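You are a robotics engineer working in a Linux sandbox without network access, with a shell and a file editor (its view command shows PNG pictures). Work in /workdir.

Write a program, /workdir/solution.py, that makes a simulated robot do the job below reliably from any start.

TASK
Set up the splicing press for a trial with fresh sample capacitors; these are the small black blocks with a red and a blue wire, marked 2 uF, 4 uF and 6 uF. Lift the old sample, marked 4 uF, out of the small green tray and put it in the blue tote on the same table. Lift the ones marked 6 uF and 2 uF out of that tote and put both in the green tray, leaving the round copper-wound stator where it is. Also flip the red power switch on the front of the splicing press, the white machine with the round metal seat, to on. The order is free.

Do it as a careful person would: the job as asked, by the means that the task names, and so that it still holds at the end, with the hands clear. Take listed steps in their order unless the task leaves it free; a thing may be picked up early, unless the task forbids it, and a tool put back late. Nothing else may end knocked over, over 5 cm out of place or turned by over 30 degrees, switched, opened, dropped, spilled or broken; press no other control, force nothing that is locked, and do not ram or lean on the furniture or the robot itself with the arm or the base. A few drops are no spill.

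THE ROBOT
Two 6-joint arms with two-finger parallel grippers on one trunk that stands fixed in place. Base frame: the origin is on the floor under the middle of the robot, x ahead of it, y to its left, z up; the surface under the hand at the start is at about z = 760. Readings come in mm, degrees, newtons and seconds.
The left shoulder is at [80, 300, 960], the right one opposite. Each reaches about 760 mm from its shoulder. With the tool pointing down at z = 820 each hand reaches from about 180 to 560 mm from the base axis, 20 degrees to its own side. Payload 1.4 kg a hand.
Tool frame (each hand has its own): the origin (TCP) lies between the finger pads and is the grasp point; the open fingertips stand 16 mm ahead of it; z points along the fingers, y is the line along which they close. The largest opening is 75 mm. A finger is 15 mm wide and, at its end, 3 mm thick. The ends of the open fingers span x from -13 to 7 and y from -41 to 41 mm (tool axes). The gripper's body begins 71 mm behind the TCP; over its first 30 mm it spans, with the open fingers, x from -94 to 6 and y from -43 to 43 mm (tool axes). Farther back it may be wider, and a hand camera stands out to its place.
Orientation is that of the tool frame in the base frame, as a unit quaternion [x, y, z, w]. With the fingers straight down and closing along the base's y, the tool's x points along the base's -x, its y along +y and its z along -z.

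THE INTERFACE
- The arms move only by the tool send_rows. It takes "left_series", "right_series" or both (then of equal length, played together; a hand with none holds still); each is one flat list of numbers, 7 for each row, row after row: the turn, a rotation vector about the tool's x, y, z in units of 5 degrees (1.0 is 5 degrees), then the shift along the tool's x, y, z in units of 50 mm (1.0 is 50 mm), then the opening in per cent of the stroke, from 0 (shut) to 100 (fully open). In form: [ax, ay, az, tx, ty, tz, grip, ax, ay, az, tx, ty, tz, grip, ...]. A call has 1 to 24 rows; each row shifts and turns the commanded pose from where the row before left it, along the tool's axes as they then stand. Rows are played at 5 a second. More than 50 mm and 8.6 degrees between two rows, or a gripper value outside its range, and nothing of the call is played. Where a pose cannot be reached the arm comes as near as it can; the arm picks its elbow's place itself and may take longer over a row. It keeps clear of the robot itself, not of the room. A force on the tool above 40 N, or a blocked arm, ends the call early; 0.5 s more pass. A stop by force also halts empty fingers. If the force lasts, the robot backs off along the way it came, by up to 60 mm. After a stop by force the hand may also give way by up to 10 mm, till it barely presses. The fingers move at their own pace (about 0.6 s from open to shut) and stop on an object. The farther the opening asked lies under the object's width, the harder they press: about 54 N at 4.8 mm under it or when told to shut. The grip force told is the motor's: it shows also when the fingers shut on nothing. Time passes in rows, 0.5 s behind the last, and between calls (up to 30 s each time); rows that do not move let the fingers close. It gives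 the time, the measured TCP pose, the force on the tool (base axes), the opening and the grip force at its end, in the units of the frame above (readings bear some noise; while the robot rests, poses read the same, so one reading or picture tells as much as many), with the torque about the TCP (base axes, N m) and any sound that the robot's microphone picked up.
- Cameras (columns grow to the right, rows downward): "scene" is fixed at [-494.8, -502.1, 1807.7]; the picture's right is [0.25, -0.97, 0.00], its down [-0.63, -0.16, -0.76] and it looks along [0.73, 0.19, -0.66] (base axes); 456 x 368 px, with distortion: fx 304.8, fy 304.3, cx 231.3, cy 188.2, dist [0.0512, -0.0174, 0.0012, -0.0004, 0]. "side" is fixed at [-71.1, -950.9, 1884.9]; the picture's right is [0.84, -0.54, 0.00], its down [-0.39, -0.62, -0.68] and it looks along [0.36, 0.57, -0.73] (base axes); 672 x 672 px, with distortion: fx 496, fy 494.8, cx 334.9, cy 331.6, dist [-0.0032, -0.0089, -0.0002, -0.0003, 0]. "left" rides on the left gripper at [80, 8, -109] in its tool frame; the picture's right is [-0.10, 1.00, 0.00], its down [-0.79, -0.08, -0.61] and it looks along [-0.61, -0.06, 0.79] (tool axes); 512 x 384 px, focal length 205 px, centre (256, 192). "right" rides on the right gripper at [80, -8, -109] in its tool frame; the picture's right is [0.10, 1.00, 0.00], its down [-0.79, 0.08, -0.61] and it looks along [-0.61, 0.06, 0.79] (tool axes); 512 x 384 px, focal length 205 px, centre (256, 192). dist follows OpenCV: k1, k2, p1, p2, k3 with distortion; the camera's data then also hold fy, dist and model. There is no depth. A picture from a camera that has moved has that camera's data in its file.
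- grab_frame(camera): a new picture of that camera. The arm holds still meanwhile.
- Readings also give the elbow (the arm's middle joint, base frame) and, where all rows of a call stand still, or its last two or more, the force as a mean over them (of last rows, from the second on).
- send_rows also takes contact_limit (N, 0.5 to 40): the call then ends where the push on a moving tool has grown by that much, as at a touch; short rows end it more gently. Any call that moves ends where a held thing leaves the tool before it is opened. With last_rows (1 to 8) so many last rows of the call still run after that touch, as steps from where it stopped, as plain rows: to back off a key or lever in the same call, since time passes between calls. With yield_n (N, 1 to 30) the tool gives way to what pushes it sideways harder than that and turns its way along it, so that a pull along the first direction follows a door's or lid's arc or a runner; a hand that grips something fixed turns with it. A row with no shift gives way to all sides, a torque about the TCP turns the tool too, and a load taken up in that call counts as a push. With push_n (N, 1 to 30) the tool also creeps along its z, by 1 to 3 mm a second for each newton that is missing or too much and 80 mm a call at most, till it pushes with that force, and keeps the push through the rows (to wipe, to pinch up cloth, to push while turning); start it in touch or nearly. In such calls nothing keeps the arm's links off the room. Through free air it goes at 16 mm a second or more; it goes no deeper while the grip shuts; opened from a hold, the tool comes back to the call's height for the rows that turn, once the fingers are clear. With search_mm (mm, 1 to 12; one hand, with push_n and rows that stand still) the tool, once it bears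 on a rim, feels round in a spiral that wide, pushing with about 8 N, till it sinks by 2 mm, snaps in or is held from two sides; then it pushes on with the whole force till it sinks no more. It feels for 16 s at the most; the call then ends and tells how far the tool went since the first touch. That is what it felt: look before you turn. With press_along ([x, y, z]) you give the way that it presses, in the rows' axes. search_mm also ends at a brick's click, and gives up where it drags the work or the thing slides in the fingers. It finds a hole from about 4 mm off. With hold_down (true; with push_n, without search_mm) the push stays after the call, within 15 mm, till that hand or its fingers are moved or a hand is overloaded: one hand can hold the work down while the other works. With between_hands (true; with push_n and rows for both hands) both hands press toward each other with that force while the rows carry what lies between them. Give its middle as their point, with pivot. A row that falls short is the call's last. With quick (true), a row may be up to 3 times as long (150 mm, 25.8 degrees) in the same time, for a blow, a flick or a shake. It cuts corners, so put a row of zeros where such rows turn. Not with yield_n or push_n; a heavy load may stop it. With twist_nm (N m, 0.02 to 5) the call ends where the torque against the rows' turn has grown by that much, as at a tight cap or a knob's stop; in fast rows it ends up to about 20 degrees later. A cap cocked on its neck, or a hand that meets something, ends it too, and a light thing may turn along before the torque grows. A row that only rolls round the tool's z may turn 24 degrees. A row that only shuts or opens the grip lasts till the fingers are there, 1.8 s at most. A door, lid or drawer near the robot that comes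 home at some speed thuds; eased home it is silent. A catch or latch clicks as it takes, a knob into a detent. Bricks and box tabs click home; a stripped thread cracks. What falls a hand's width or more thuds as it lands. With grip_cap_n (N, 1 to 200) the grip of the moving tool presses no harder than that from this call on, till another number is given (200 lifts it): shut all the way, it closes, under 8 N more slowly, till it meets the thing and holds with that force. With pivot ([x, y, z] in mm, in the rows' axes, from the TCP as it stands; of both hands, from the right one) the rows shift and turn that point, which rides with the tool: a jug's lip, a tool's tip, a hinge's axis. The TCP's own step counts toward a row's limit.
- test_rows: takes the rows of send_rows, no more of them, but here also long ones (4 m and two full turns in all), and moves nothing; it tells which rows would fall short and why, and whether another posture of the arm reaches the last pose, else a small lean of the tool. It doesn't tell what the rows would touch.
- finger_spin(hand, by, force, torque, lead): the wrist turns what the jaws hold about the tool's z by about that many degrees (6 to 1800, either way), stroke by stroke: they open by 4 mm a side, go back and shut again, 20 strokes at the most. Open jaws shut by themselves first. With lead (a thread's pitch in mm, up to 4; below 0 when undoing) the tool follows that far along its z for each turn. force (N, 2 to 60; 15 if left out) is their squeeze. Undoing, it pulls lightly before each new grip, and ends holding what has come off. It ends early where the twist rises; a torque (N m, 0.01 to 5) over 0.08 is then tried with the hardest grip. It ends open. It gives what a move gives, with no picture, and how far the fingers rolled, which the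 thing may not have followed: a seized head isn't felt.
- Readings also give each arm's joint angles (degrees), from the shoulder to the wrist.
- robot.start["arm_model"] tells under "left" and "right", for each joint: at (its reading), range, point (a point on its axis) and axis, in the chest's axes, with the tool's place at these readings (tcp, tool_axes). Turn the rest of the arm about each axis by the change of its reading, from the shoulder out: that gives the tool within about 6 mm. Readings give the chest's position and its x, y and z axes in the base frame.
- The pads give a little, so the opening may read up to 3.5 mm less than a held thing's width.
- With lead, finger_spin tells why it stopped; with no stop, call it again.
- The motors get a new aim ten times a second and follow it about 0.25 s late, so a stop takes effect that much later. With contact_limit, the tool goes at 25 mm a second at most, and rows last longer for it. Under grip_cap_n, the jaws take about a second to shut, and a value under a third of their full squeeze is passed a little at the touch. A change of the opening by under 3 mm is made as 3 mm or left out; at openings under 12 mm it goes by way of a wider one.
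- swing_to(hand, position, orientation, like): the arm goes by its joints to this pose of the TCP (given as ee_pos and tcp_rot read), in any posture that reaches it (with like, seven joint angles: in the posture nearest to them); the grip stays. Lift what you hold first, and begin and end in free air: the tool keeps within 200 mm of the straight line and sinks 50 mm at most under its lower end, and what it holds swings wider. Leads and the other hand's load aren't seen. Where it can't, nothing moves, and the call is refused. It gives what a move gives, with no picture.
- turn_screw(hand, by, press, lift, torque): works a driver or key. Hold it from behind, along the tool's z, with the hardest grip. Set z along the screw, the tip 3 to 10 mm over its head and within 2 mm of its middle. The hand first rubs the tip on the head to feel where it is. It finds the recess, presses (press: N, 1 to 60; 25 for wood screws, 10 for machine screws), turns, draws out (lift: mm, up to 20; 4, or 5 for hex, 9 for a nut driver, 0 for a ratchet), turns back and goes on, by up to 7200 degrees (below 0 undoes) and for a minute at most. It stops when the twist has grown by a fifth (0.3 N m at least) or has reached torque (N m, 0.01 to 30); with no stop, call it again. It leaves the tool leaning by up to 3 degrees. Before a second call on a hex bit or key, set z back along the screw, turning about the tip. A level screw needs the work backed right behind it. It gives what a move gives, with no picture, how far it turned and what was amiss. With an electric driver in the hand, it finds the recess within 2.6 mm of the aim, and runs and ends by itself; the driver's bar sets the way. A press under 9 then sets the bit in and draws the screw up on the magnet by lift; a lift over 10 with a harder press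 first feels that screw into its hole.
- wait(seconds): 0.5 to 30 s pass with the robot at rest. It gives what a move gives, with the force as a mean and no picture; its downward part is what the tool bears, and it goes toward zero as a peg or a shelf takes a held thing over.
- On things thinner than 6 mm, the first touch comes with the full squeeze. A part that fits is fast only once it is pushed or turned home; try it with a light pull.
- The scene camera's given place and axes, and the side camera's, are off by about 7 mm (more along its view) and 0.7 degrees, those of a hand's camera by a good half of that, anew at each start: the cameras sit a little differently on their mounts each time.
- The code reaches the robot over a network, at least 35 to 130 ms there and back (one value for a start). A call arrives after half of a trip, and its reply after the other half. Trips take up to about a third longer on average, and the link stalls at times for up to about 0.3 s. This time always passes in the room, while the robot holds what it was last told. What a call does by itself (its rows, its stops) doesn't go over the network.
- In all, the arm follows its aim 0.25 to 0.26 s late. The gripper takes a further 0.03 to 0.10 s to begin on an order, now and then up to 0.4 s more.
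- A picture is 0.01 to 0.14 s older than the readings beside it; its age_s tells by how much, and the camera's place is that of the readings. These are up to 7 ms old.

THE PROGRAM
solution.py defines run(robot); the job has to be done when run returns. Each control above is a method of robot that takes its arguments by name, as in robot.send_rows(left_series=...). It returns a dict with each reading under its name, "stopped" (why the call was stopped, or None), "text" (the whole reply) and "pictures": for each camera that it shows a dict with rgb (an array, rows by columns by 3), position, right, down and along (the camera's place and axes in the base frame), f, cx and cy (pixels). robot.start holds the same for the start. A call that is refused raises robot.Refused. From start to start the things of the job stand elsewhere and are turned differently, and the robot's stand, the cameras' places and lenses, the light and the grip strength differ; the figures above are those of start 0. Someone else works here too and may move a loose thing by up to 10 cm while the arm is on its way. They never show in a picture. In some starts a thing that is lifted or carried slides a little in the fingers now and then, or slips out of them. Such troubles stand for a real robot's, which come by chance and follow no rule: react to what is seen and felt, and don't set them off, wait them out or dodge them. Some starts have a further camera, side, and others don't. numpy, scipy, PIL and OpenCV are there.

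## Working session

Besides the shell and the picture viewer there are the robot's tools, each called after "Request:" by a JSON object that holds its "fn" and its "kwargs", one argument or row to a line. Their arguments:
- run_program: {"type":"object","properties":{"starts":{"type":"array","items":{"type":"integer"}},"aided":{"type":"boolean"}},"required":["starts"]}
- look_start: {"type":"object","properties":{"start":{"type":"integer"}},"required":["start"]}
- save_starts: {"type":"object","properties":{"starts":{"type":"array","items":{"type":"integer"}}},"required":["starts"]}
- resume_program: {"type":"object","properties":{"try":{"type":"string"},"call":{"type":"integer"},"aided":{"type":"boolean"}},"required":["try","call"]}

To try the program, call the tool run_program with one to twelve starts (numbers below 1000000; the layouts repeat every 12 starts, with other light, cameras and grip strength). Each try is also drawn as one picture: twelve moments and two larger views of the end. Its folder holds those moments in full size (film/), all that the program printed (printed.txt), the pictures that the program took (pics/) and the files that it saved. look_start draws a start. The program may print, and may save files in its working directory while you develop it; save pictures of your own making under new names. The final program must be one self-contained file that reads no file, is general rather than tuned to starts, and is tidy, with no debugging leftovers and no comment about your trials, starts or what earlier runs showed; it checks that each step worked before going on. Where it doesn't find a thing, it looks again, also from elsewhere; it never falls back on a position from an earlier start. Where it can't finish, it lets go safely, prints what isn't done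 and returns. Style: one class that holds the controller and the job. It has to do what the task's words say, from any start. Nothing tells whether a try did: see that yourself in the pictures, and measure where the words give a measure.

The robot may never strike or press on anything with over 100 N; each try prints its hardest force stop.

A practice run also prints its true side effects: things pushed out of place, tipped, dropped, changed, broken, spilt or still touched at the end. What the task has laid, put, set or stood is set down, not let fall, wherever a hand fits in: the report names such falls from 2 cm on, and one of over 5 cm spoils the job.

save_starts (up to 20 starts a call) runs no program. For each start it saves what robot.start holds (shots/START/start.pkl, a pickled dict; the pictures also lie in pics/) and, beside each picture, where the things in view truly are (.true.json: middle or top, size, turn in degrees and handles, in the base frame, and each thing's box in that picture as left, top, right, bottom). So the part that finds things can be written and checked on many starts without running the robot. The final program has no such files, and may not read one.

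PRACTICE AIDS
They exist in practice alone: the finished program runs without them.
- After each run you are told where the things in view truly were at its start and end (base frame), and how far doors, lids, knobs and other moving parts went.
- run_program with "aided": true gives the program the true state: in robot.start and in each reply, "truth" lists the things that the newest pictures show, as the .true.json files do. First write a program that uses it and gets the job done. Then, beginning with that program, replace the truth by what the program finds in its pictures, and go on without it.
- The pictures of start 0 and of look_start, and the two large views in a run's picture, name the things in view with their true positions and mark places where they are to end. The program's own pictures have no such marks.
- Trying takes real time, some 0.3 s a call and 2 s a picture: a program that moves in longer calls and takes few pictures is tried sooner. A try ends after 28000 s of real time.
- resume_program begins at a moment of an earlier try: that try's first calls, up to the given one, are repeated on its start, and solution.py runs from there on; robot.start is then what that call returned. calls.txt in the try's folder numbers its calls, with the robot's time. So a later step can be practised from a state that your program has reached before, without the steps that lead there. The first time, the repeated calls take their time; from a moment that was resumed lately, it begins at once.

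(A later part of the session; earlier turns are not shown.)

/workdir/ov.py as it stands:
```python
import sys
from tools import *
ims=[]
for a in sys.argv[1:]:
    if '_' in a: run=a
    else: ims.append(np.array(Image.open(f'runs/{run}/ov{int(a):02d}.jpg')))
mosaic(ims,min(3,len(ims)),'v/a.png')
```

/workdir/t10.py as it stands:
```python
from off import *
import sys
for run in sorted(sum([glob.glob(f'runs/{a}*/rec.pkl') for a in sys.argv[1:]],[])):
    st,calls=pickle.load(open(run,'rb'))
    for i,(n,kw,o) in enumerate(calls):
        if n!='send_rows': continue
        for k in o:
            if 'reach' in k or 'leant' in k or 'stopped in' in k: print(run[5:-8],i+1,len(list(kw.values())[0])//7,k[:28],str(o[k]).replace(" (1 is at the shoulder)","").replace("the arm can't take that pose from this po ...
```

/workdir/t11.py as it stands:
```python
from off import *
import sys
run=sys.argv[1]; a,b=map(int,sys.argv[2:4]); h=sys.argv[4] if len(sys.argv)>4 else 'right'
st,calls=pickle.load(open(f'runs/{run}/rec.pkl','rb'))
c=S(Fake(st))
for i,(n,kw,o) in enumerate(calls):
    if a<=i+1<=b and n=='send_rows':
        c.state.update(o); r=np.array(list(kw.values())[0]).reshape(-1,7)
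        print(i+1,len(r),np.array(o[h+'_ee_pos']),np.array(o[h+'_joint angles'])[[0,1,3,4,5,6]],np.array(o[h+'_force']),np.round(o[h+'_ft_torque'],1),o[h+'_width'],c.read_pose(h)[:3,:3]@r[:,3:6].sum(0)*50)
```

```bash
cd /workdir && python t10.py 009 | head -14; grep -v "  part\|  settle\|lower" runs/009_start107/log.txt | sed -n '26,60p' | cut -c1-140
```

```text
009_start104 100 2 right hand out of reach, app row 2 (row 2: joint 4 at its end; short by 9.0 mm and 0.0 degrees) [ 40  88  96 -50]
009_start105 89 14 stopped in row 14 (right han the held thing left the tool; the commanded pose is now the measured one [ 36  74  74 -57]
009_start107 91 13 stopped in row 8 (right hand the held thing left the tool; the commanded pose is now the measured one [ 37  57  72 -84]
009_start108 34 7 right hand out of reach, app row 7 (row 7: joint 4 at its end; short by 8.0 mm and 0.0 degrees) [ 62  88  99 113]
009_start109 59 10 right hand out of reach, app row 7 (row 7: joint 4 at its end; short by 15.0 mm and 0.0 degrees) [ 39  88  86 106]
009_start109 61 4 right hand out of reach, app row 2 (row 2: joint 4 at its end; short by 13.0 mm and 0.0 degrees) [ 40  88  86 106]
009_start109 63 4 right hand out of reach, app row 1 (row 1: joint 4 at its end; short by 9.0 mm and 0.0 degrees) [ 40  88  86 106]
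009_start109 65 4 right hand out of reach, app row 1 (row 1: joint 4 at its end; short by 8.0 mm and 0.0 degrees) [ 40  88  86 106]
009_start109 67 4 right hand out of reach, app row 1 (row 1: joint 4 at its end; short by 6.0 mm and 0.0 degrees) [ 41  88  86 106]
009_start109 69 4 right hand out of reach, app row 1 (row 1: joint 4 at its end; short by 8.0 mm and 0.0 degrees) [ 41  88  86 106]
009_start109 71 4 right hand out of reach, app row 1 (row 1: joint 4 at its end; short by 9.0 mm and 0.0 degrees) [ 42  88  86 106]
009_start109 73 4 right hand out of reach, app row 1 (row 1: joint 4 at its end; short by 7.0 mm and 0.0 degrees) [ 43  88  86 106]
 70.3 grasp 5.7 [ 0. -20.  0.  0.  0. 30.] [0. 0.]
 77.0 view 56 right [ 403.3 -586.1 922.6] {'tote': [44, 45], 'tray': [8, 8]} #14
 77.0 grasp 13.2 [ 0. -20.  7.  0.  0. 30.] [26.5 29.9]
 81.8 view 60 right [ 409.5 -582.8 827.9] {'tote': [22, 22], 'tray': [0, 0]} #15
 81.8 grasp 11.8 [ 0. -20.  7.  0.  0. 30.] [26.4 30. ]
 86.3 gripped 38.8 54.6
 89.6 place 23.0 [-30.  0.] 90 12 [-8.1 1.9]
 91.9 view 67 right [ 604.7 -419.1 928.9] {'tote': [0, 0], 'tray': [40, 40]} #16
 91.9 place 23.4 [-30.  0.] 90 12 [-8.3 2. ]
 95.2 view 70 right [ 615.2 -421.7 839.1] {'tote': [0, 0], 'tray': [40, 40]} #17
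 95.2 place 23.5 [-30. -0.] 90 12 [-8.4 2. ]
106.7 view 80 right [ 605.9 -417.2 913.3] {'tote': [0, 0], 'tray': [48, 48]} #18
106.7 grasp 43.7 [ 0. -20. -21.  0.  0. 30.] [-21.2 18.7]
109.7 view 82 right [ 500.1 -676.7 936.4] {'tote': [36, 40], 'tray': [6, 7]} #19
109.7 grasp 45.4 [ 0. -20. -21.  0.  0. 30.] [-19.2 16.8]
114.6 view 86 right [ 518.5 -694.7 830.4] {'tote': [23, 23], 'tray': [0, 0]} #20
114.6 grasp 42.6 [ 0. -20. -21.  0.  0. 30.] [-18.6 16.4]
119.7 gripped 39.2 54.3
      call 91 ['stopped in row 8 (right hand): the held thing left the tool; the commanded pose is now the measured one']
130.8   search tote [ 411.9 -648.2 759.8 134.9] [ 409. -649.8 759.8 134.7] [153. 162.]
130.8   search tray [ 581.2 -411.  760.2 134.8] [ 589.4 -410.1 760.2 135. ] [106. 109.]
130.8 view 99 right [ 267.5 -462.1 1057.8] {'tote': [53, 57], 'tray': [48, 48]} #21
130.8 view 99 right [ 176.7 -537.6 1055.1] {'tote': [56, 60], 'tray': [14, 14]} #22
130.8 view 99 right [ 317.8 -357.1 1056.7] {'tote': [44, 45], 'tray': [36, 36]} #23
130.8 grasp 45.2 [ 0. -20. -21.  0.  0. 30.] [-22.4 19.9]
136.0 view 101 right [ 497.4 -676.6 926.2] {'tote': [41, 46], 'tray': [12, 12]} #24
136.0 grasp 45.2 [ 0. -20. -21.  0.  0. 30.] [-19.2 17. ]
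139.9 view 104 right [ 521.6 -695.9 837. ] {'tote': [29, 29], 'tray': [0, 0]} #25
139.9 grasp 42.7 [ 0. -20. -21.  0.  0. 30.] [-18.9 16.8]
145.0 gripped 38.5 54.9
148.0 place 7.0 [45. -0.] 90 0 [-3.9 0.6]
151.0 view 111 right [ 566.1 -368.6 915.4] {'tote': [0, 0], 'tray': [39, 39]} #26
151.0 place 7.2 [45. 0.] 90 0 [-3.2 0.5]
154.1 view 114 right [ 563.3 -366.7 829. ] {'tote': [0, 0], 'tray': [42, 45]} #27
154.1 place 7.4 [45. -0.] 90 0 [-3.2 0.5]
```

View /workdir/runs/009_start107/film.png

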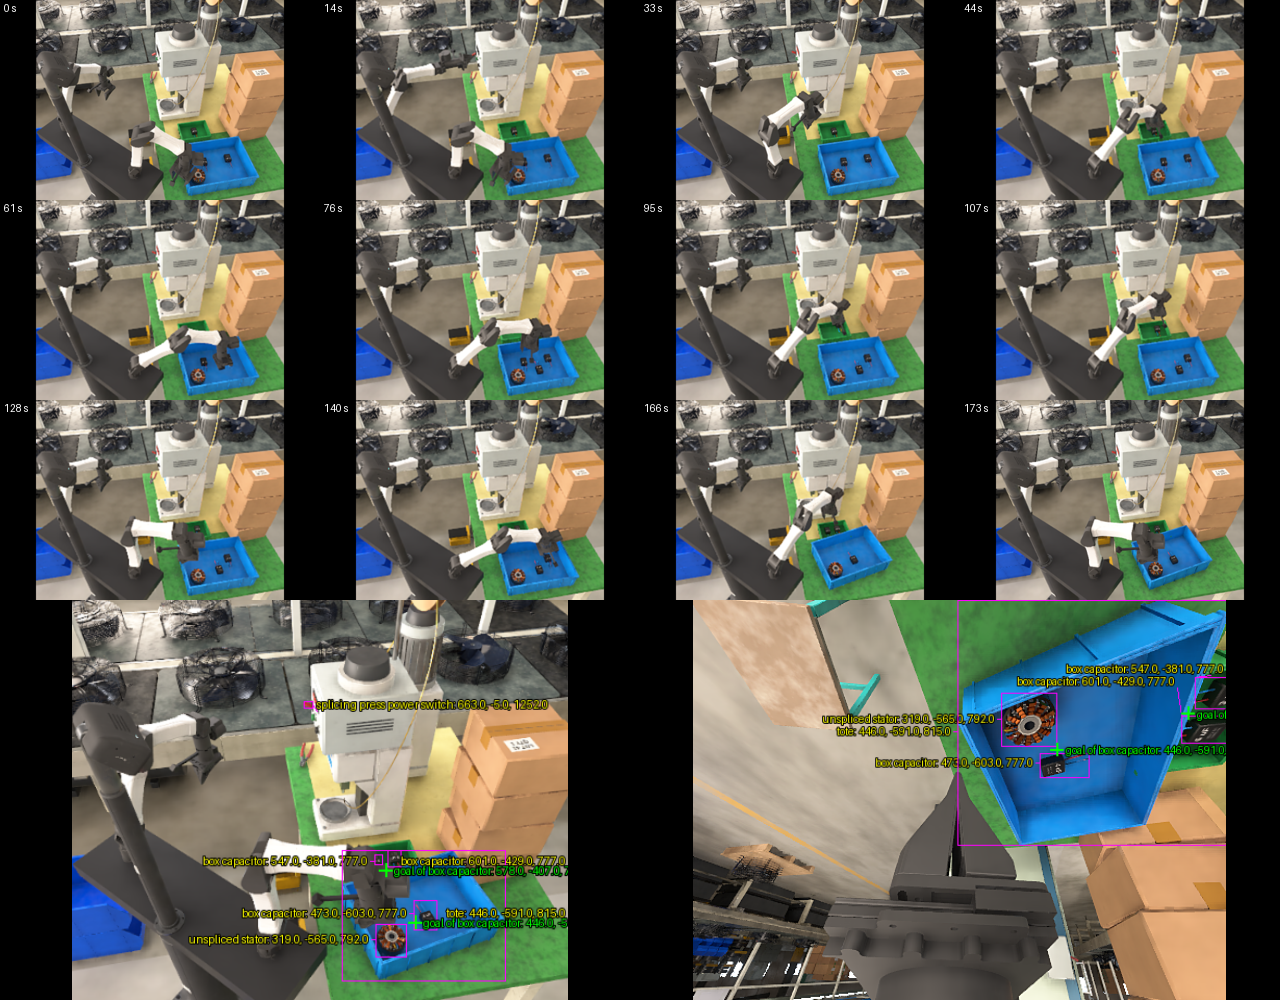

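```bash
cd /workdir && python ov.py 009_start107 25 26 27; python t11.py 009_start107 106 113; ls runs/009_start107/film
```

```text
106 5 [ 519.1 -695.8  800.9] [-41.7  66.9  44.9  44.9  72.1 -84.8] [ 1.  -0.5  1.3] [ 0.  0. -0.] 68.5 [  0.1  -0.6 -40.7]
107 2 [ 517.8 -695.1  796. ] [-41.7  67.3  45.2  44.8  72.1 -85.3] [-5.2  5.9  1. ] [ 0.  0. -0.] 68.5 [-1.   0.3 -4.2]
108 1 [ 521.9 -698.1  800.8] [-41.7  67.2  44.6  44.2  71.8 -85.3] [ 3.3 -2.8  3.6] [ 0.1  0.2 -0. ] 38.5 [0. 0. 0.]
109 12 [ 500.3 -675.4  913.4] [-41.4  58.9  34.   66.   71.8 -85.1] [ 2.5 -2.7 -0.6] [-0. -0.  0.] 38.5 [-14.7  14.4 140.4]
110 12 [ 561.7 -367.   918.8] [ -9.2  56.4  34.3  78.3  73.3 -52.7] [-10.2   0.8  -3.6] [-0.  -0.1  0. ] 38.5 [ 56.4 314.3  24.8]
112 1 [ 559.1 -363.8  920.6] [ -8.9  56.4  33.9  79.4  73.4 -52.7] [-4.3  0.4 -2.4] [ 0. -0.  0.] 38.5 [-3.1  2.7  1.8]
113 8 [ 559.7 -363.6  832.1] [ -8.9  54.2  58.2  56.6  73.4 -52.7] [ 3.7 -1.4 -0.1] [-0.   0.1  0. ] 38.5 [  2.6  -0.3 -93.9]
00_0s.png
01_14s.png
02_33s.png
03_44s.png
04_61s.png
05_76s.png
06_95s.png
07_107s.png
08_128s.png
09_140s.png
10_166s.png
11_173s.png
```

View /workdir/v/a.png

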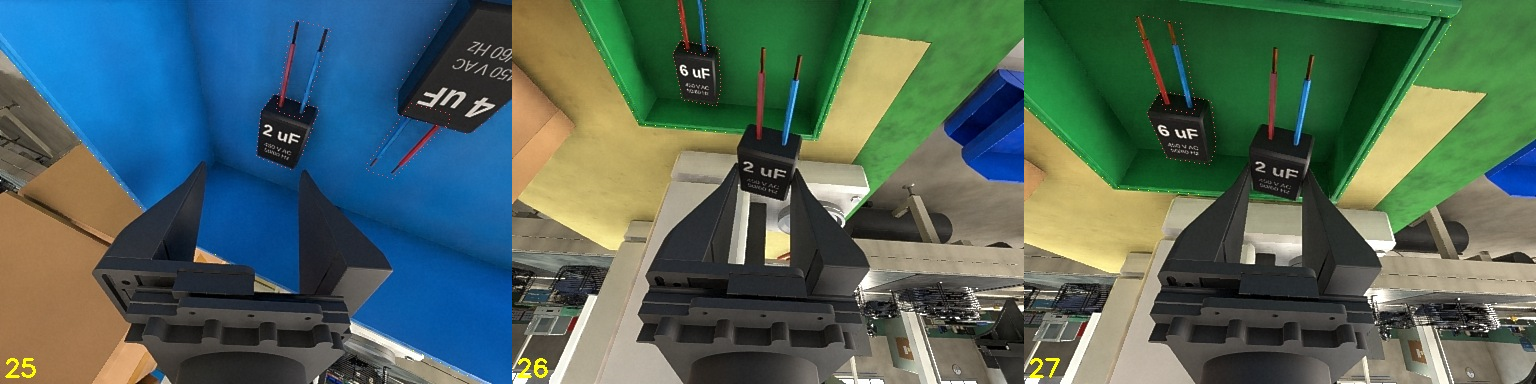

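```bash
cd /workdir && grep -v "search" runs/009_start101/log.txt | awk '/grasp/{f=1} f' | head -32 | cut -c1-120; grep "view\|grasp" runs/009_start109/log.txt | sed -n '9,13p'| cut -c1-120
```

```text
 33.8 grasp 15.6 [ 0. -20.  0.  0.  0. 30.] [-11.5 -38.3]
 39.2 view 29 right [ 503.6 -457.3 926.8] {'tote': [0, 0], 'tray': [52, 57]} #9
 39.2      part [ 500.7 -435.8 776.4] yaw 137 up 1.0 m0.83 a0.90 s1.00 q2.51 MW 4 tote
 39.2      part [ 328.7 -319.7 773. ] yaw -44 up 1.0 m0.62 a0.63 s0.62 q1.52 W None None
 39.2 grasp 22.7 [ 0. -20.  0.  0.  0. 30.] [-11.7 -38.3]
 43.9   settle [-2.7 0.4 -6.3] 0.6 [-0.1 0.7 1.7]
 44.8   settle [0.6 0.1 0.9] 0.3 [-1.3 -0.2 0.2]
 44.8 view 33 right [ 512.8 -425.6 829. ] {'tote': [0, 0], 'tray': [67, 80]} #10
 44.8      part [ 562.5 -425.6 776.7] yaw 49 up 1.0 m0.51 a0.61 s0.65 q1.26  None None
 44.8 grasp 0.0 [180.  0.  0.  0.  0. 30.] [0. 0.]
 50.1 view 36 right [ 309.8 -344.5 925.8] {'tote': [0, 0], 'tray': [37, 41]} #11
 50.1      part [ 565.4 -458.3 776.6] yaw 138 up 1.0 m0.76 a0.81 s1.00 q2.25 MW 4 tote
 50.1 grasp 0.2 [180.  0.  0.  0.  0. 30.] [0. 0.]
 53.7   settle [-1.2 -0.4 -2.1] 0.4 [ 0.5 -0.3 1.4]
 53.7 view 39 right [ 307.3 -344.3 826.8] {'tote': [0, 0], 'tray': [25, 30]} #12
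 53.7      part [ 565.8 -456.3 776.8] yaw 137 up 1.0 m0.83 a0.93 s0.62 q1.56  4 tote
 53.7 grasp 0.6 [180.  0.  0.  0.  0. 30.] [0. 0.]
 54.9   settle [-0.8 -0.4 -1.5] 0.5 [-3.9 -0.8 0.8]
 56.5   settle [-1.2 0. -2.3] 0.3 [ 0.1 -0.6 1.6]
 57.5   settle [-1.1 -0.6 -0.3] 0.3 [ 0.7 -0.5 0.5]
 58.9 gripped 0.0 40.5
 69.2 view 53 right [ 267.7 -460.3 1059. ] {'tote': [45, 45], 'tray': [45, 48]} #13
 69.2      part [ 567.1 -458.9 776.9] yaw 137 up 1.0 m0.87 a0.92 s1.00 q2.28 MW 4 tote
 69.2      part [ 279.3 -722.7 776.7] yaw -49 up 1.0 m0.82 a0.90 s1.00 q2.26 MW None tray
 69.2      part [ 154.8 -614.9 776.5] yaw -41 up 1.0 m0.74 a0.79 s1.00 q2.20 MW 2 tray
 69.2 view 53 right [ 317.6 -352.1 1057.7] {'tote': [29, 30], 'tray': [41, 41]} #14
 69.2      part [ 570.6 -455.8 777.1] yaw 136 up 1.0 m0.87 a0.96 s0.58 q1.90 MW 4 tote
 69.2 view 53 right [ 172.7 -533.9 1059.4] {'tote': [55, 57], 'tray': [29, 34]} #15
 69.2      part [ 155.8 -617.2 776.7] yaw -43 up 1.0 m0.79 a0.94 s1.00 q2.34 MW 2 tray
 69.2      part [ 566.4 -460.3 776.8] yaw 138 up 1.0 m0.82 a0.88 s1.00 q2.16 MW 4 tote
 69.2      part [ 279.7 -724.  777. ] yaw -47 up 1.0 m0.81 a0.94 s0.69 q1.78 W None tray
 75.8 view 60 right [ 266.7 -462. 1059.6] {'tote': [46, 46], 'tray': [46, 48]} #16
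 33.2 grasp 33.6 [180.  0.  7.  0.  0. 30.] [-44.2 -26.4]
 39.6 view 28 right [ 553.6 -498.  925.2] {'tote': [40, 48], 'tray': [35, 50]} #9
 39.6 grasp 32.1 [180.  0.  7.  0.  9. 30.] [-39.2 -28.7]
 45.0 view 32 right [ 597.1 -462.3 827.9] {'tote': [9, 9], 'tray': [50, 68]} #10
 45.0 grasp 70.4 [ 0. -10.  7.  0.  9. 12.] [-16.5  4.7]
```

```bash
cd /workdir && ls && wc -l src/*.py && cat mk.sh && cat src/a_head.py src/b_kin.py
```

```text
__pycache__
ba.py
e.py
e1.py
ed.py
env.sh
kin.py
mk.sh
off.py
ov.py
p4.sh
pics
runs
shots
solution.py
src
start0
summ.py
t1.py
t10.py
t11.py
t12.py
t13.py
t14.py
t15.py
t2.py
t3.py
t4.py
t5.py
t6.py
t7.py
t8.py
t9.py
tools.py
v
  174 src/a_head.py
  124 src/b_kin.py
  268 src/c_vision.py
  257 src/d_find.py
  229 src/e_plan.py
   98 src/f_move.py
  292 src/g_job.py
   55 src/z_dev.py
 1497 total
#!/bin/sh
cd /workdir
if [ "$1" = final ]; then cat src/[a-y]_*.py | grep -v '# DEV$' > solution.py; else cat src/[a-z]_*.py > solution.py; fi
python -m py_compile solution.py
"""Exchange the sample capacitors at the splicing press and switch the press on.

Lengths are in mm and angles in degrees. A pose is a 4 x 4 matrix in the base frame. A "read" pose is
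what the motors report; all other poses are true ones, after the calibration that the pictures give.
"""
import itertools

import cv2
import numpy as np
from scipy.spatial.transform import Rotation


class SplicerSetup:
    """The controller and the job."""

    TABLE = 760.0
    FLOOR = 764.0  # inside the tote and the tray
    CARRY_Z = 928.0
    CARRIER = "right"
    GOALS = {4: "tote", 6: "tray", 2: "tray"}
    ROUNDS = 36  # of picking and putting, at the most
    PATIENCE = 9  # setbacks in a row

    # Poses to look from, as heading, radius, height, pitch, lean and roll (see polar_pose).
    PRESS_LOOKS = [(heading, 240, 1295, 105, 0, 0) for heading in (-30, -55, -5, 25)]
    OVERVIEWS = [(heading, 260, 1060, 165, 0, 0) for heading in (-65, -38, -12)]
    TABLE_LOOKS = [(heading, radius, height, pitch, 0, roll)
                   for radius, height, pitch, roll, headings in (
                       (400, 990, 170, 0, (-20, -45, -70)), (330, 985, 180, 80, (-85, -55, -25)),
                       (450, 960, 160, 0, (-15, -40, -65)), (330, 985, 180, -80, (-60, -30, 0)))
                   for heading in headings]

    # Length, width and height of each crate, and how far its rim stands out.
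    CRATES = {"tote": (400.0, 280.0, 110.0, 4.5), "tray": (200.0, 140.0, 50.0, 2.0)}
    STATOR = np.array([90.0, 90.0, 50.0])

    # A capacitor's frame: the origin in the middle of its block, the wires along +y, the mark on +z.
    BLOCK = np.array([38.0, 48.0, 26.0])
    WIRES = ((0.0, 50.0, 2.0), (20.0, 52.0, 8.0))
    RESTS = ((0, 0), (0, 90), (90, 0))  # turns about x and y that lay it flat, on its side, on its end
    STROKES = {
        2: [[(-14.2, 11.0), (-13.2, 13.2), (-11.2, 13.6), (-9.2, 13.0), (-8.6, 11.0), (-9.6, 9.0), (-13.0, 6.2),
             (-14.2, 4.0), (-8.2, 4.0)]],
        4: [[(-9.6, 3.8), (-9.6, 13.6), (-14.6, 6.4), (-7.8, 6.4)]],
        6: [[(-8.8, 12.4), (-11.0, 13.6), (-13.2, 12.4), (-14.0, 8.6), (-13.4, 5.0), (-11.0, 3.8), (-9.0, 4.8),
             (-8.5, 6.8), (-9.2, 8.9), (-11.0, 9.6), (-13.6, 8.0)]],
        "uF": [[(-0.8, 10.8), (-0.8, 5.2), (1.0, 3.8), (4.0, 5.6)], [(4.2, 10.8), (4.2, 3.8)],
               [(8.4, 3.8), (8.4, 13.4), (14.4, 13.4)], [(8.4, 8.4), (14.0, 8.4)]],
    }

    # The press's frame: the origin on the switch's hinge, x to the right along the panel, y into it.
    # Its parts are boxes, given by middle and size.
    DISPLAY = ((80.0, 1.0, 70.5), (96.0, 2.0, 32.0))
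    SWITCH_PLATE = ((0.0, 1.0, 0.0), (20.5, 2.0, 34.5))
    STICKER = ((100.5, 42.0, -128.0), (79.0, 0.2, 74.0))
    BUTTONS = {"green": ((65.0, -7.5, 0.0), (20.0, 7.0, 20.0)), "black": ((135.0, -7.5, 0.0), (20.0, 7.0, 20.0))}
    LEVER = ((0.0, -16.0, 0.0), (13.0, 28.0, 6.5))
    LEVER_DIP = 25.0  # below level when off, as far above it when on
    PRESS_BODY = (((80, 148, 37), (226, 292, 192)), ((95, 112, -130), (170, 140, 140)),
                  ((100, 248, -250), (175, 110, 390)), ((100, 148, -455), (185, 306, 60)),
                  ((97, 95, -310), (70, 70, 230)))
    FEED_TAPE = (((178, 105, -310), (60, 36, 26)), ((200, 136, -280), (34, 32, 38)), ((200, 166, -228), (40, 36, 74)),
                 ((200, 215, -135), (40, 66, 116)))
    ROBOT_BODY = (((40, 0, 870), (250, 930, 50)), ((-50, 0, 1300), (70, 70, 820)))

    FINGERTIP = np.array([-3.0, 0.0, 16.0])
    FINGER_APEX = np.array([5.0, 0.0, 15.0])  # the corner of the shut fingers that their camera sees
    PAD = np.array([-6.0, 0.0, 7.0])
    STROKE = 75.0
    SPARE = 5.0  # reach that is never used
    LEAST_BEND = 18.0  # of the elbow
    LEAD = np.array([1.2, 2.0, 3.0, 2.5, 1.5, 1.5])  # how far each joint may be commanded beyond its goal
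    RETREATS = np.array([(0, 0), (60, 0), (0, -40), (0, 40), (45, -40)], float)  # in a rise: inward and to the left
    RELEASE = 14.0  # how far the fingers open to let go

    # What the pictures refine, each with its spread before any picture: joint offsets and sag of an
    # arm, the turn and shift of its foot and of its camera's mount, the play in one picture, and places.
    SPREADS = {
        "joints": [0.7, 0.7, 0.7, 2.0, 2.0, 2.0, 0.5],
        "foot": [0.7, 0.7, 0.3, 2.0, 2.0, 3.0],
        "mount": [0.4, 0.4, 0.4, 2.5, 2.5, 2.5],
        "play": [1.4, 1.4, 1.4, 0.3, 0.3, 0.3, 1.2, 1.2, 1.2],
        "tote": [20.0, 20.0, 0.3, 4.0],
        "tray": [20.0, 20.0, 0.3, 8.0],
        "press": [30.0, 30.0, 20.0, 15.0],
    }

    class Trouble(Exception):
        """A step did not work; the job goes on with a fresh look."""

    class Moved(Trouble):
        """The capacitor that the hand was heading for is gone from there, or is another one."""

    def __init__(self, robot):
        self.robot = robot
        self.state = dict(robot.start)
        hands = ("left", "right")
        self.links = {hand: self.measure_links(hand) for hand in hands}
        self.aim = {hand: self.read_pose(hand) for hand in hands}
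        self.opening = {hand: self.STROKE for hand in hands}
        self.mount, self.calibrated = {}, set()
        self.index, spreads = {}, []
        for key in [*itertools.product(("joints", "foot", "mount"), hands), "play", "tote", "tray", "press"]:
            spread = self.SPREADS[key if isinstance(key, str) else key[0]]
            self.index[key] = np.arange(len(spreads), len(spreads) + len(spread))
            spreads += spread
        self.estimate = np.zeros(len(spreads))
        self.covariance = np.diag(np.square(spreads))
        self.found = set()
        self.mat = None  # the hue of the table's green mat, from which the tray's green differs
        self.panel_views = []  # they show the crates too, and so tie the press's place to theirs
        self.stator = None
        self.parts = []
        self.held = None
        self.trying, self.failed = None, []  # the low pose that the hand is heading for, and those that went wrong

    # ---------------------------------------------------------------- geometry

    @staticmethod
    def turn(axes, angles):
        return Rotation.from_euler(axes, angles, degrees=True).as_matrix()

    @staticmethod
    def frame(position=(0.0, 0.0, 0.0), rotation=np.eye(3)):
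        shape = np.broadcast_shapes(np.shape(position)[:-1], np.shape(rotation)[:-2])
        pose = np.zeros(shape + (4, 4))
        pose[..., :3, :3], pose[..., :3, 3], pose[..., 3, 3] = rotation, position, 1.0
        return pose

    @staticmethod
    def apply(pose, points):
        """Carry points out of a frame, or out of each of a stack of frames."""
        origin = pose[..., :3, 3] if np.ndim(points) == 1 else pose[..., None, :3, 3]
        return np.asarray(points, float) @ np.swapaxes(pose[..., :3, :3], -1, -2) + origin

    def shifted(self, pose, shift):
        return self.frame(pose[..., :3, 3] + shift, pose[..., :3, :3])

    def twisted(self, pose, twist):
        """Turn a pose about its origin by a rotation vector and shift it."""
        rotation = Rotation.from_rotvec(twist[..., :3].reshape(-1, 3), degrees=True).as_matrix()
        rotation = rotation.reshape(twist.shape[:-1] + (3, 3))
        return self.frame(pose[..., :3, 3] + twist[..., 3:], rotation @ pose[..., :3, :3])

    @staticmethod
    def gap(a, b):
        """The distance and the angle between two poses."""
        cosine = (np.sum(a[..., :3, :3] * b[..., :3, :3], axis=(-1, -2)) - 1) / 2
        return np.linalg.norm(a[..., :3, 3] - b[..., :3, 3], axis=-1), np.degrees(np.arccos(np.clip(cosine, -1, 1)))

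    @staticmethod
    def box(middle, size, counts=(2, 2, 2)):
        """A lattice of points that fills a box."""
        return np.array(list(itertools.product(*[np.linspace(-0.5, 0.5, n) for n in counts]))) * size + middle

    @staticmethod
    def cylinder(middle, size, axis):
        angles = np.linspace(0, 2 * np.pi, 16, endpoint=False)
        points = np.array([(np.cos(a), np.sin(a), end) for a in angles for end in (-1, 1)])
        return np.roll(points, axis - 2, axis=1) * size / 2 + middle

    def finger(self, side, width, count=2):
        """Points on one finger, which is a wedge, in the tool frame."""
        tip = self.box((-3, 1.5, 16), (20, 3, 0), (count, 2, 1))
        root = np.linspace([(-94, 0, -50), (-94, 34, -50)], [(7, 0, -68), (7, 22, -68)], count).reshape(-1, 3)
        points = np.linspace(tip, root, count).reshape(-1, 3)
        return (points + (0, width / 2, 0)) * (1, side, 1)

    def part_boxes(self, pose):
        return [(pose, self.BLOCK), (pose @ self.frame(self.WIRES[0]), np.array(self.WIRES[1]))]

    def part_points(self):
        return np.vstack([self.box((0, 0, 0), self.BLOCK, (3, 4, 3)), self.box(*self.WIRES, (2, 5, 1))])

    # ---------------------------------------------------------------- the arms and their calibration

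    def measure_links(self, hand):
        model = self.state["arm_model"][hand]
        point = np.array(model["point"]) + self.state["chest position"]
        tcp = np.array(model["tcp"]) + self.state["chest position"]
        tool = np.array(model["tool_axes"])
        forearm = point[4] - point[3]
        return {
            "foot": np.r_[point[0][:2], point[1][2]],
            "shoulder": np.linalg.norm((point[1] - point[0])[:2]),
            "upper": np.linalg.norm(point[3] - point[1]),
            "fore": np.linalg.norm(forearm),
            "crook": model["at"][1] + model["at"][3] - np.degrees(np.arccos(forearm[2] / np.linalg.norm(forearm))),
            "wrist": abs((point[5] - point[4]) @ np.cross(model["axis"][4], model["axis"][5])),
            "tcp": np.array([(tcp - point[6]) @ tool[0], 0.0, (tcp - point[5]) @ tool[2]]),
            "range": np.array(model["range"])[[0, 1, 3, 4, 5, 6]],
            "sign": np.sign(model["axis"][0][2]),
        }

    def posture(self, hand, poses):
        """Inverse kinematics for a pose or a stack of poses."""
        link = self.links[hand]
        upper, fore = link["upper"], link["fore"]
        rotation = poses[..., :3, :3]
        wrist = self.apply(poses, -link["tcp"])
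        east, north, rise = np.moveaxis(wrist - link["foot"], -1, 0)
        radius, heading = np.hypot(east, north), np.arctan2(north, east)
        out = np.stack([np.cos(heading), np.sin(heading), 0 * heading], -1)
        up = np.broadcast_to([0.0, 0.0, 1.0], out.shape)
        side = np.cross(up, out)
        local = np.stack([out, side, up], -2) @ rotation
        pitch = np.arctan2(local[..., 0, 2], local[..., 2, 2]) % (2 * np.pi)
        lean = -np.arcsin(np.clip(local[..., 1, 2], -1, 1))
        roll = np.arctan2(local[..., 1, 0], local[..., 1, 1])
        across = radius - link["shoulder"] - link["wrist"] * np.sin(pitch)
        above = rise - link["wrist"] * np.cos(pitch)
        bend = np.arccos(np.clip((across ** 2 + above ** 2 - upper ** 2 - fore ** 2) / (2 * upper * fore), -1, 1))
        swing = np.arctan2(across, above) - np.arctan2(fore * np.sin(bend), upper + fore * np.cos(bend))
        angles = np.degrees(np.stack([link["sign"] * heading, swing, bend, pitch - swing - bend,
                                      link["sign"] * lean, link["sign"] * roll], -1))
        angles += (0, 0, link["crook"], -link["crook"], 90, 0)

        def slope(angle):
            return np.sin(angle)[..., None] * out + np.cos(angle)[..., None] * up

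        shoulder = link["foot"] + link["shoulder"] * out
        points = [link["foot"] + 0 * out, shoulder, shoulder + upper * slope(swing),
                  wrist - link["wrist"] * slope(pitch), wrist, wrist]
        return {
            "angles": angles,
            "polar": np.stack([np.degrees(heading), radius, poses[..., 2, 3], *np.degrees([pitch, lean, roll])], -1),
            "margin": np.minimum(angles - link["range"][:, 0], link["range"][:, 1] - angles).min(-1),
            "spare": np.sqrt(np.maximum((upper + fore - 4.0) ** 2 - above ** 2, 0)) - across,
            "points": np.stack(points, -2),
            "axes": np.stack([up, side, side, side, slope(pitch - np.pi / 2), rotation[..., 2]], -2),
            "out": out,
        }

    def polar_pose(self, hand, polar):
        """The pose with the wrist at this heading and radius, the TCP at this height, and this pitch, lean, roll."""
        polar = np.asarray(polar, float)
        link = self.links[hand]
        heading = self.turn("zx", polar[..., :2] * (1, 0))
        rotation = heading @ self.turn("YXZ", polar[..., 3:])
        position = link["foot"] + polar[..., 1:2] * heading[..., 0] + rotation @ link["tcp"]
        position[..., 2] = polar[..., 2]
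        return self.frame(position, rotation)

    def joint_pose(self, hand, angles):
        """Forward kinematics, the inverse of posture; the elbow is kept from stretching out."""
        link = self.links[hand]
        heading, swing, bend, wrist, lean, roll = np.moveaxis(angles - (0, 0, link["crook"], -link["crook"], 90, 0), -1, 0)
        lack = np.maximum(self.LEAST_BEND - bend, 0) / 2
        slopes = np.radians(np.stack([swing - lack, swing + bend + lack, swing + bend + wrist], -1))
        lengths = (link["upper"], link["fore"], link["wrist"])
        pose = self.polar_pose(hand, np.stack([link["sign"] * heading, link["shoulder"] + np.sin(slopes) @ lengths,
                                               link["foot"][2] + np.cos(slopes) @ lengths, swing + bend + wrist,
                                               link["sign"] * lean, link["sign"] * roll], -1))
        pose[..., 2, 3] += pose[..., 2, :3] @ link["tcp"]
        return pose

    def error_basis(self, hand, read):
        """How the tool turns and shifts with each number of the calibration of joints, foot and play."""
        posture = self.posture(hand, read)
        axes, points, position = posture["axes"], posture["points"], read[..., None, :3, 3]
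        eye = np.broadcast_to(np.eye(3), axes.shape[:-2] + (3, 3))
        joints = np.concatenate([axes, np.radians(np.cross(axes, position - points))], -1)
        sag = joints[..., 1:2, :] * posture["polar"][..., None, 1:2] / 400
        foot = np.concatenate([eye, np.radians(np.cross(eye, position - points[..., :1, :]))], -1)
        shift, spin = np.concatenate([0 * eye, eye], -1), np.concatenate([eye, 0 * eye], -1)
        return np.concatenate([joints, sag, foot, shift, joints[..., 3:, :], spin, shift], -2)

    def arm_index(self, hand):
        return np.r_[self.index["joints", hand], self.index["foot", hand], self.index["play"]]

    def error(self, hand, read):
        return self.estimate[self.arm_index(hand)] @ self.error_basis(hand, read)

    def read_pose(self, hand):
        return self.frame(self.state[hand + "_ee_pos"], Rotation.from_quat(self.state[hand + "_tcp_rot"]).as_matrix())

    def pose(self, hand):
        read = self.read_pose(hand)
        return self.twisted(read, self.error(hand, read))

    def as_read(self, hand, poses):
        read = poses
        for _ in range(2):
            read = self.twisted(poses, -self.error(hand, read))
        return read

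    def place(self, name, estimate=None):
        x, y, z, yaw = (self.estimate if estimate is None else estimate)[self.index[name]]
        cos, sin = np.cos(np.radians(yaw)), np.sin(np.radians(yaw))
        return np.array([[cos, -sin, 0, x], [sin, cos, 0, y], [0, 0, 1, z], [0, 0, 0, 1]])

    def restart(self, name, values):
        """Give part of the estimate new values, with their first spread."""
        index = self.index[name]
        self.estimate[index] = values
        self.covariance[index, :] = self.covariance[:, index] = 0.0
        self.covariance[index, index] = np.square(self.SPREADS[name])
```

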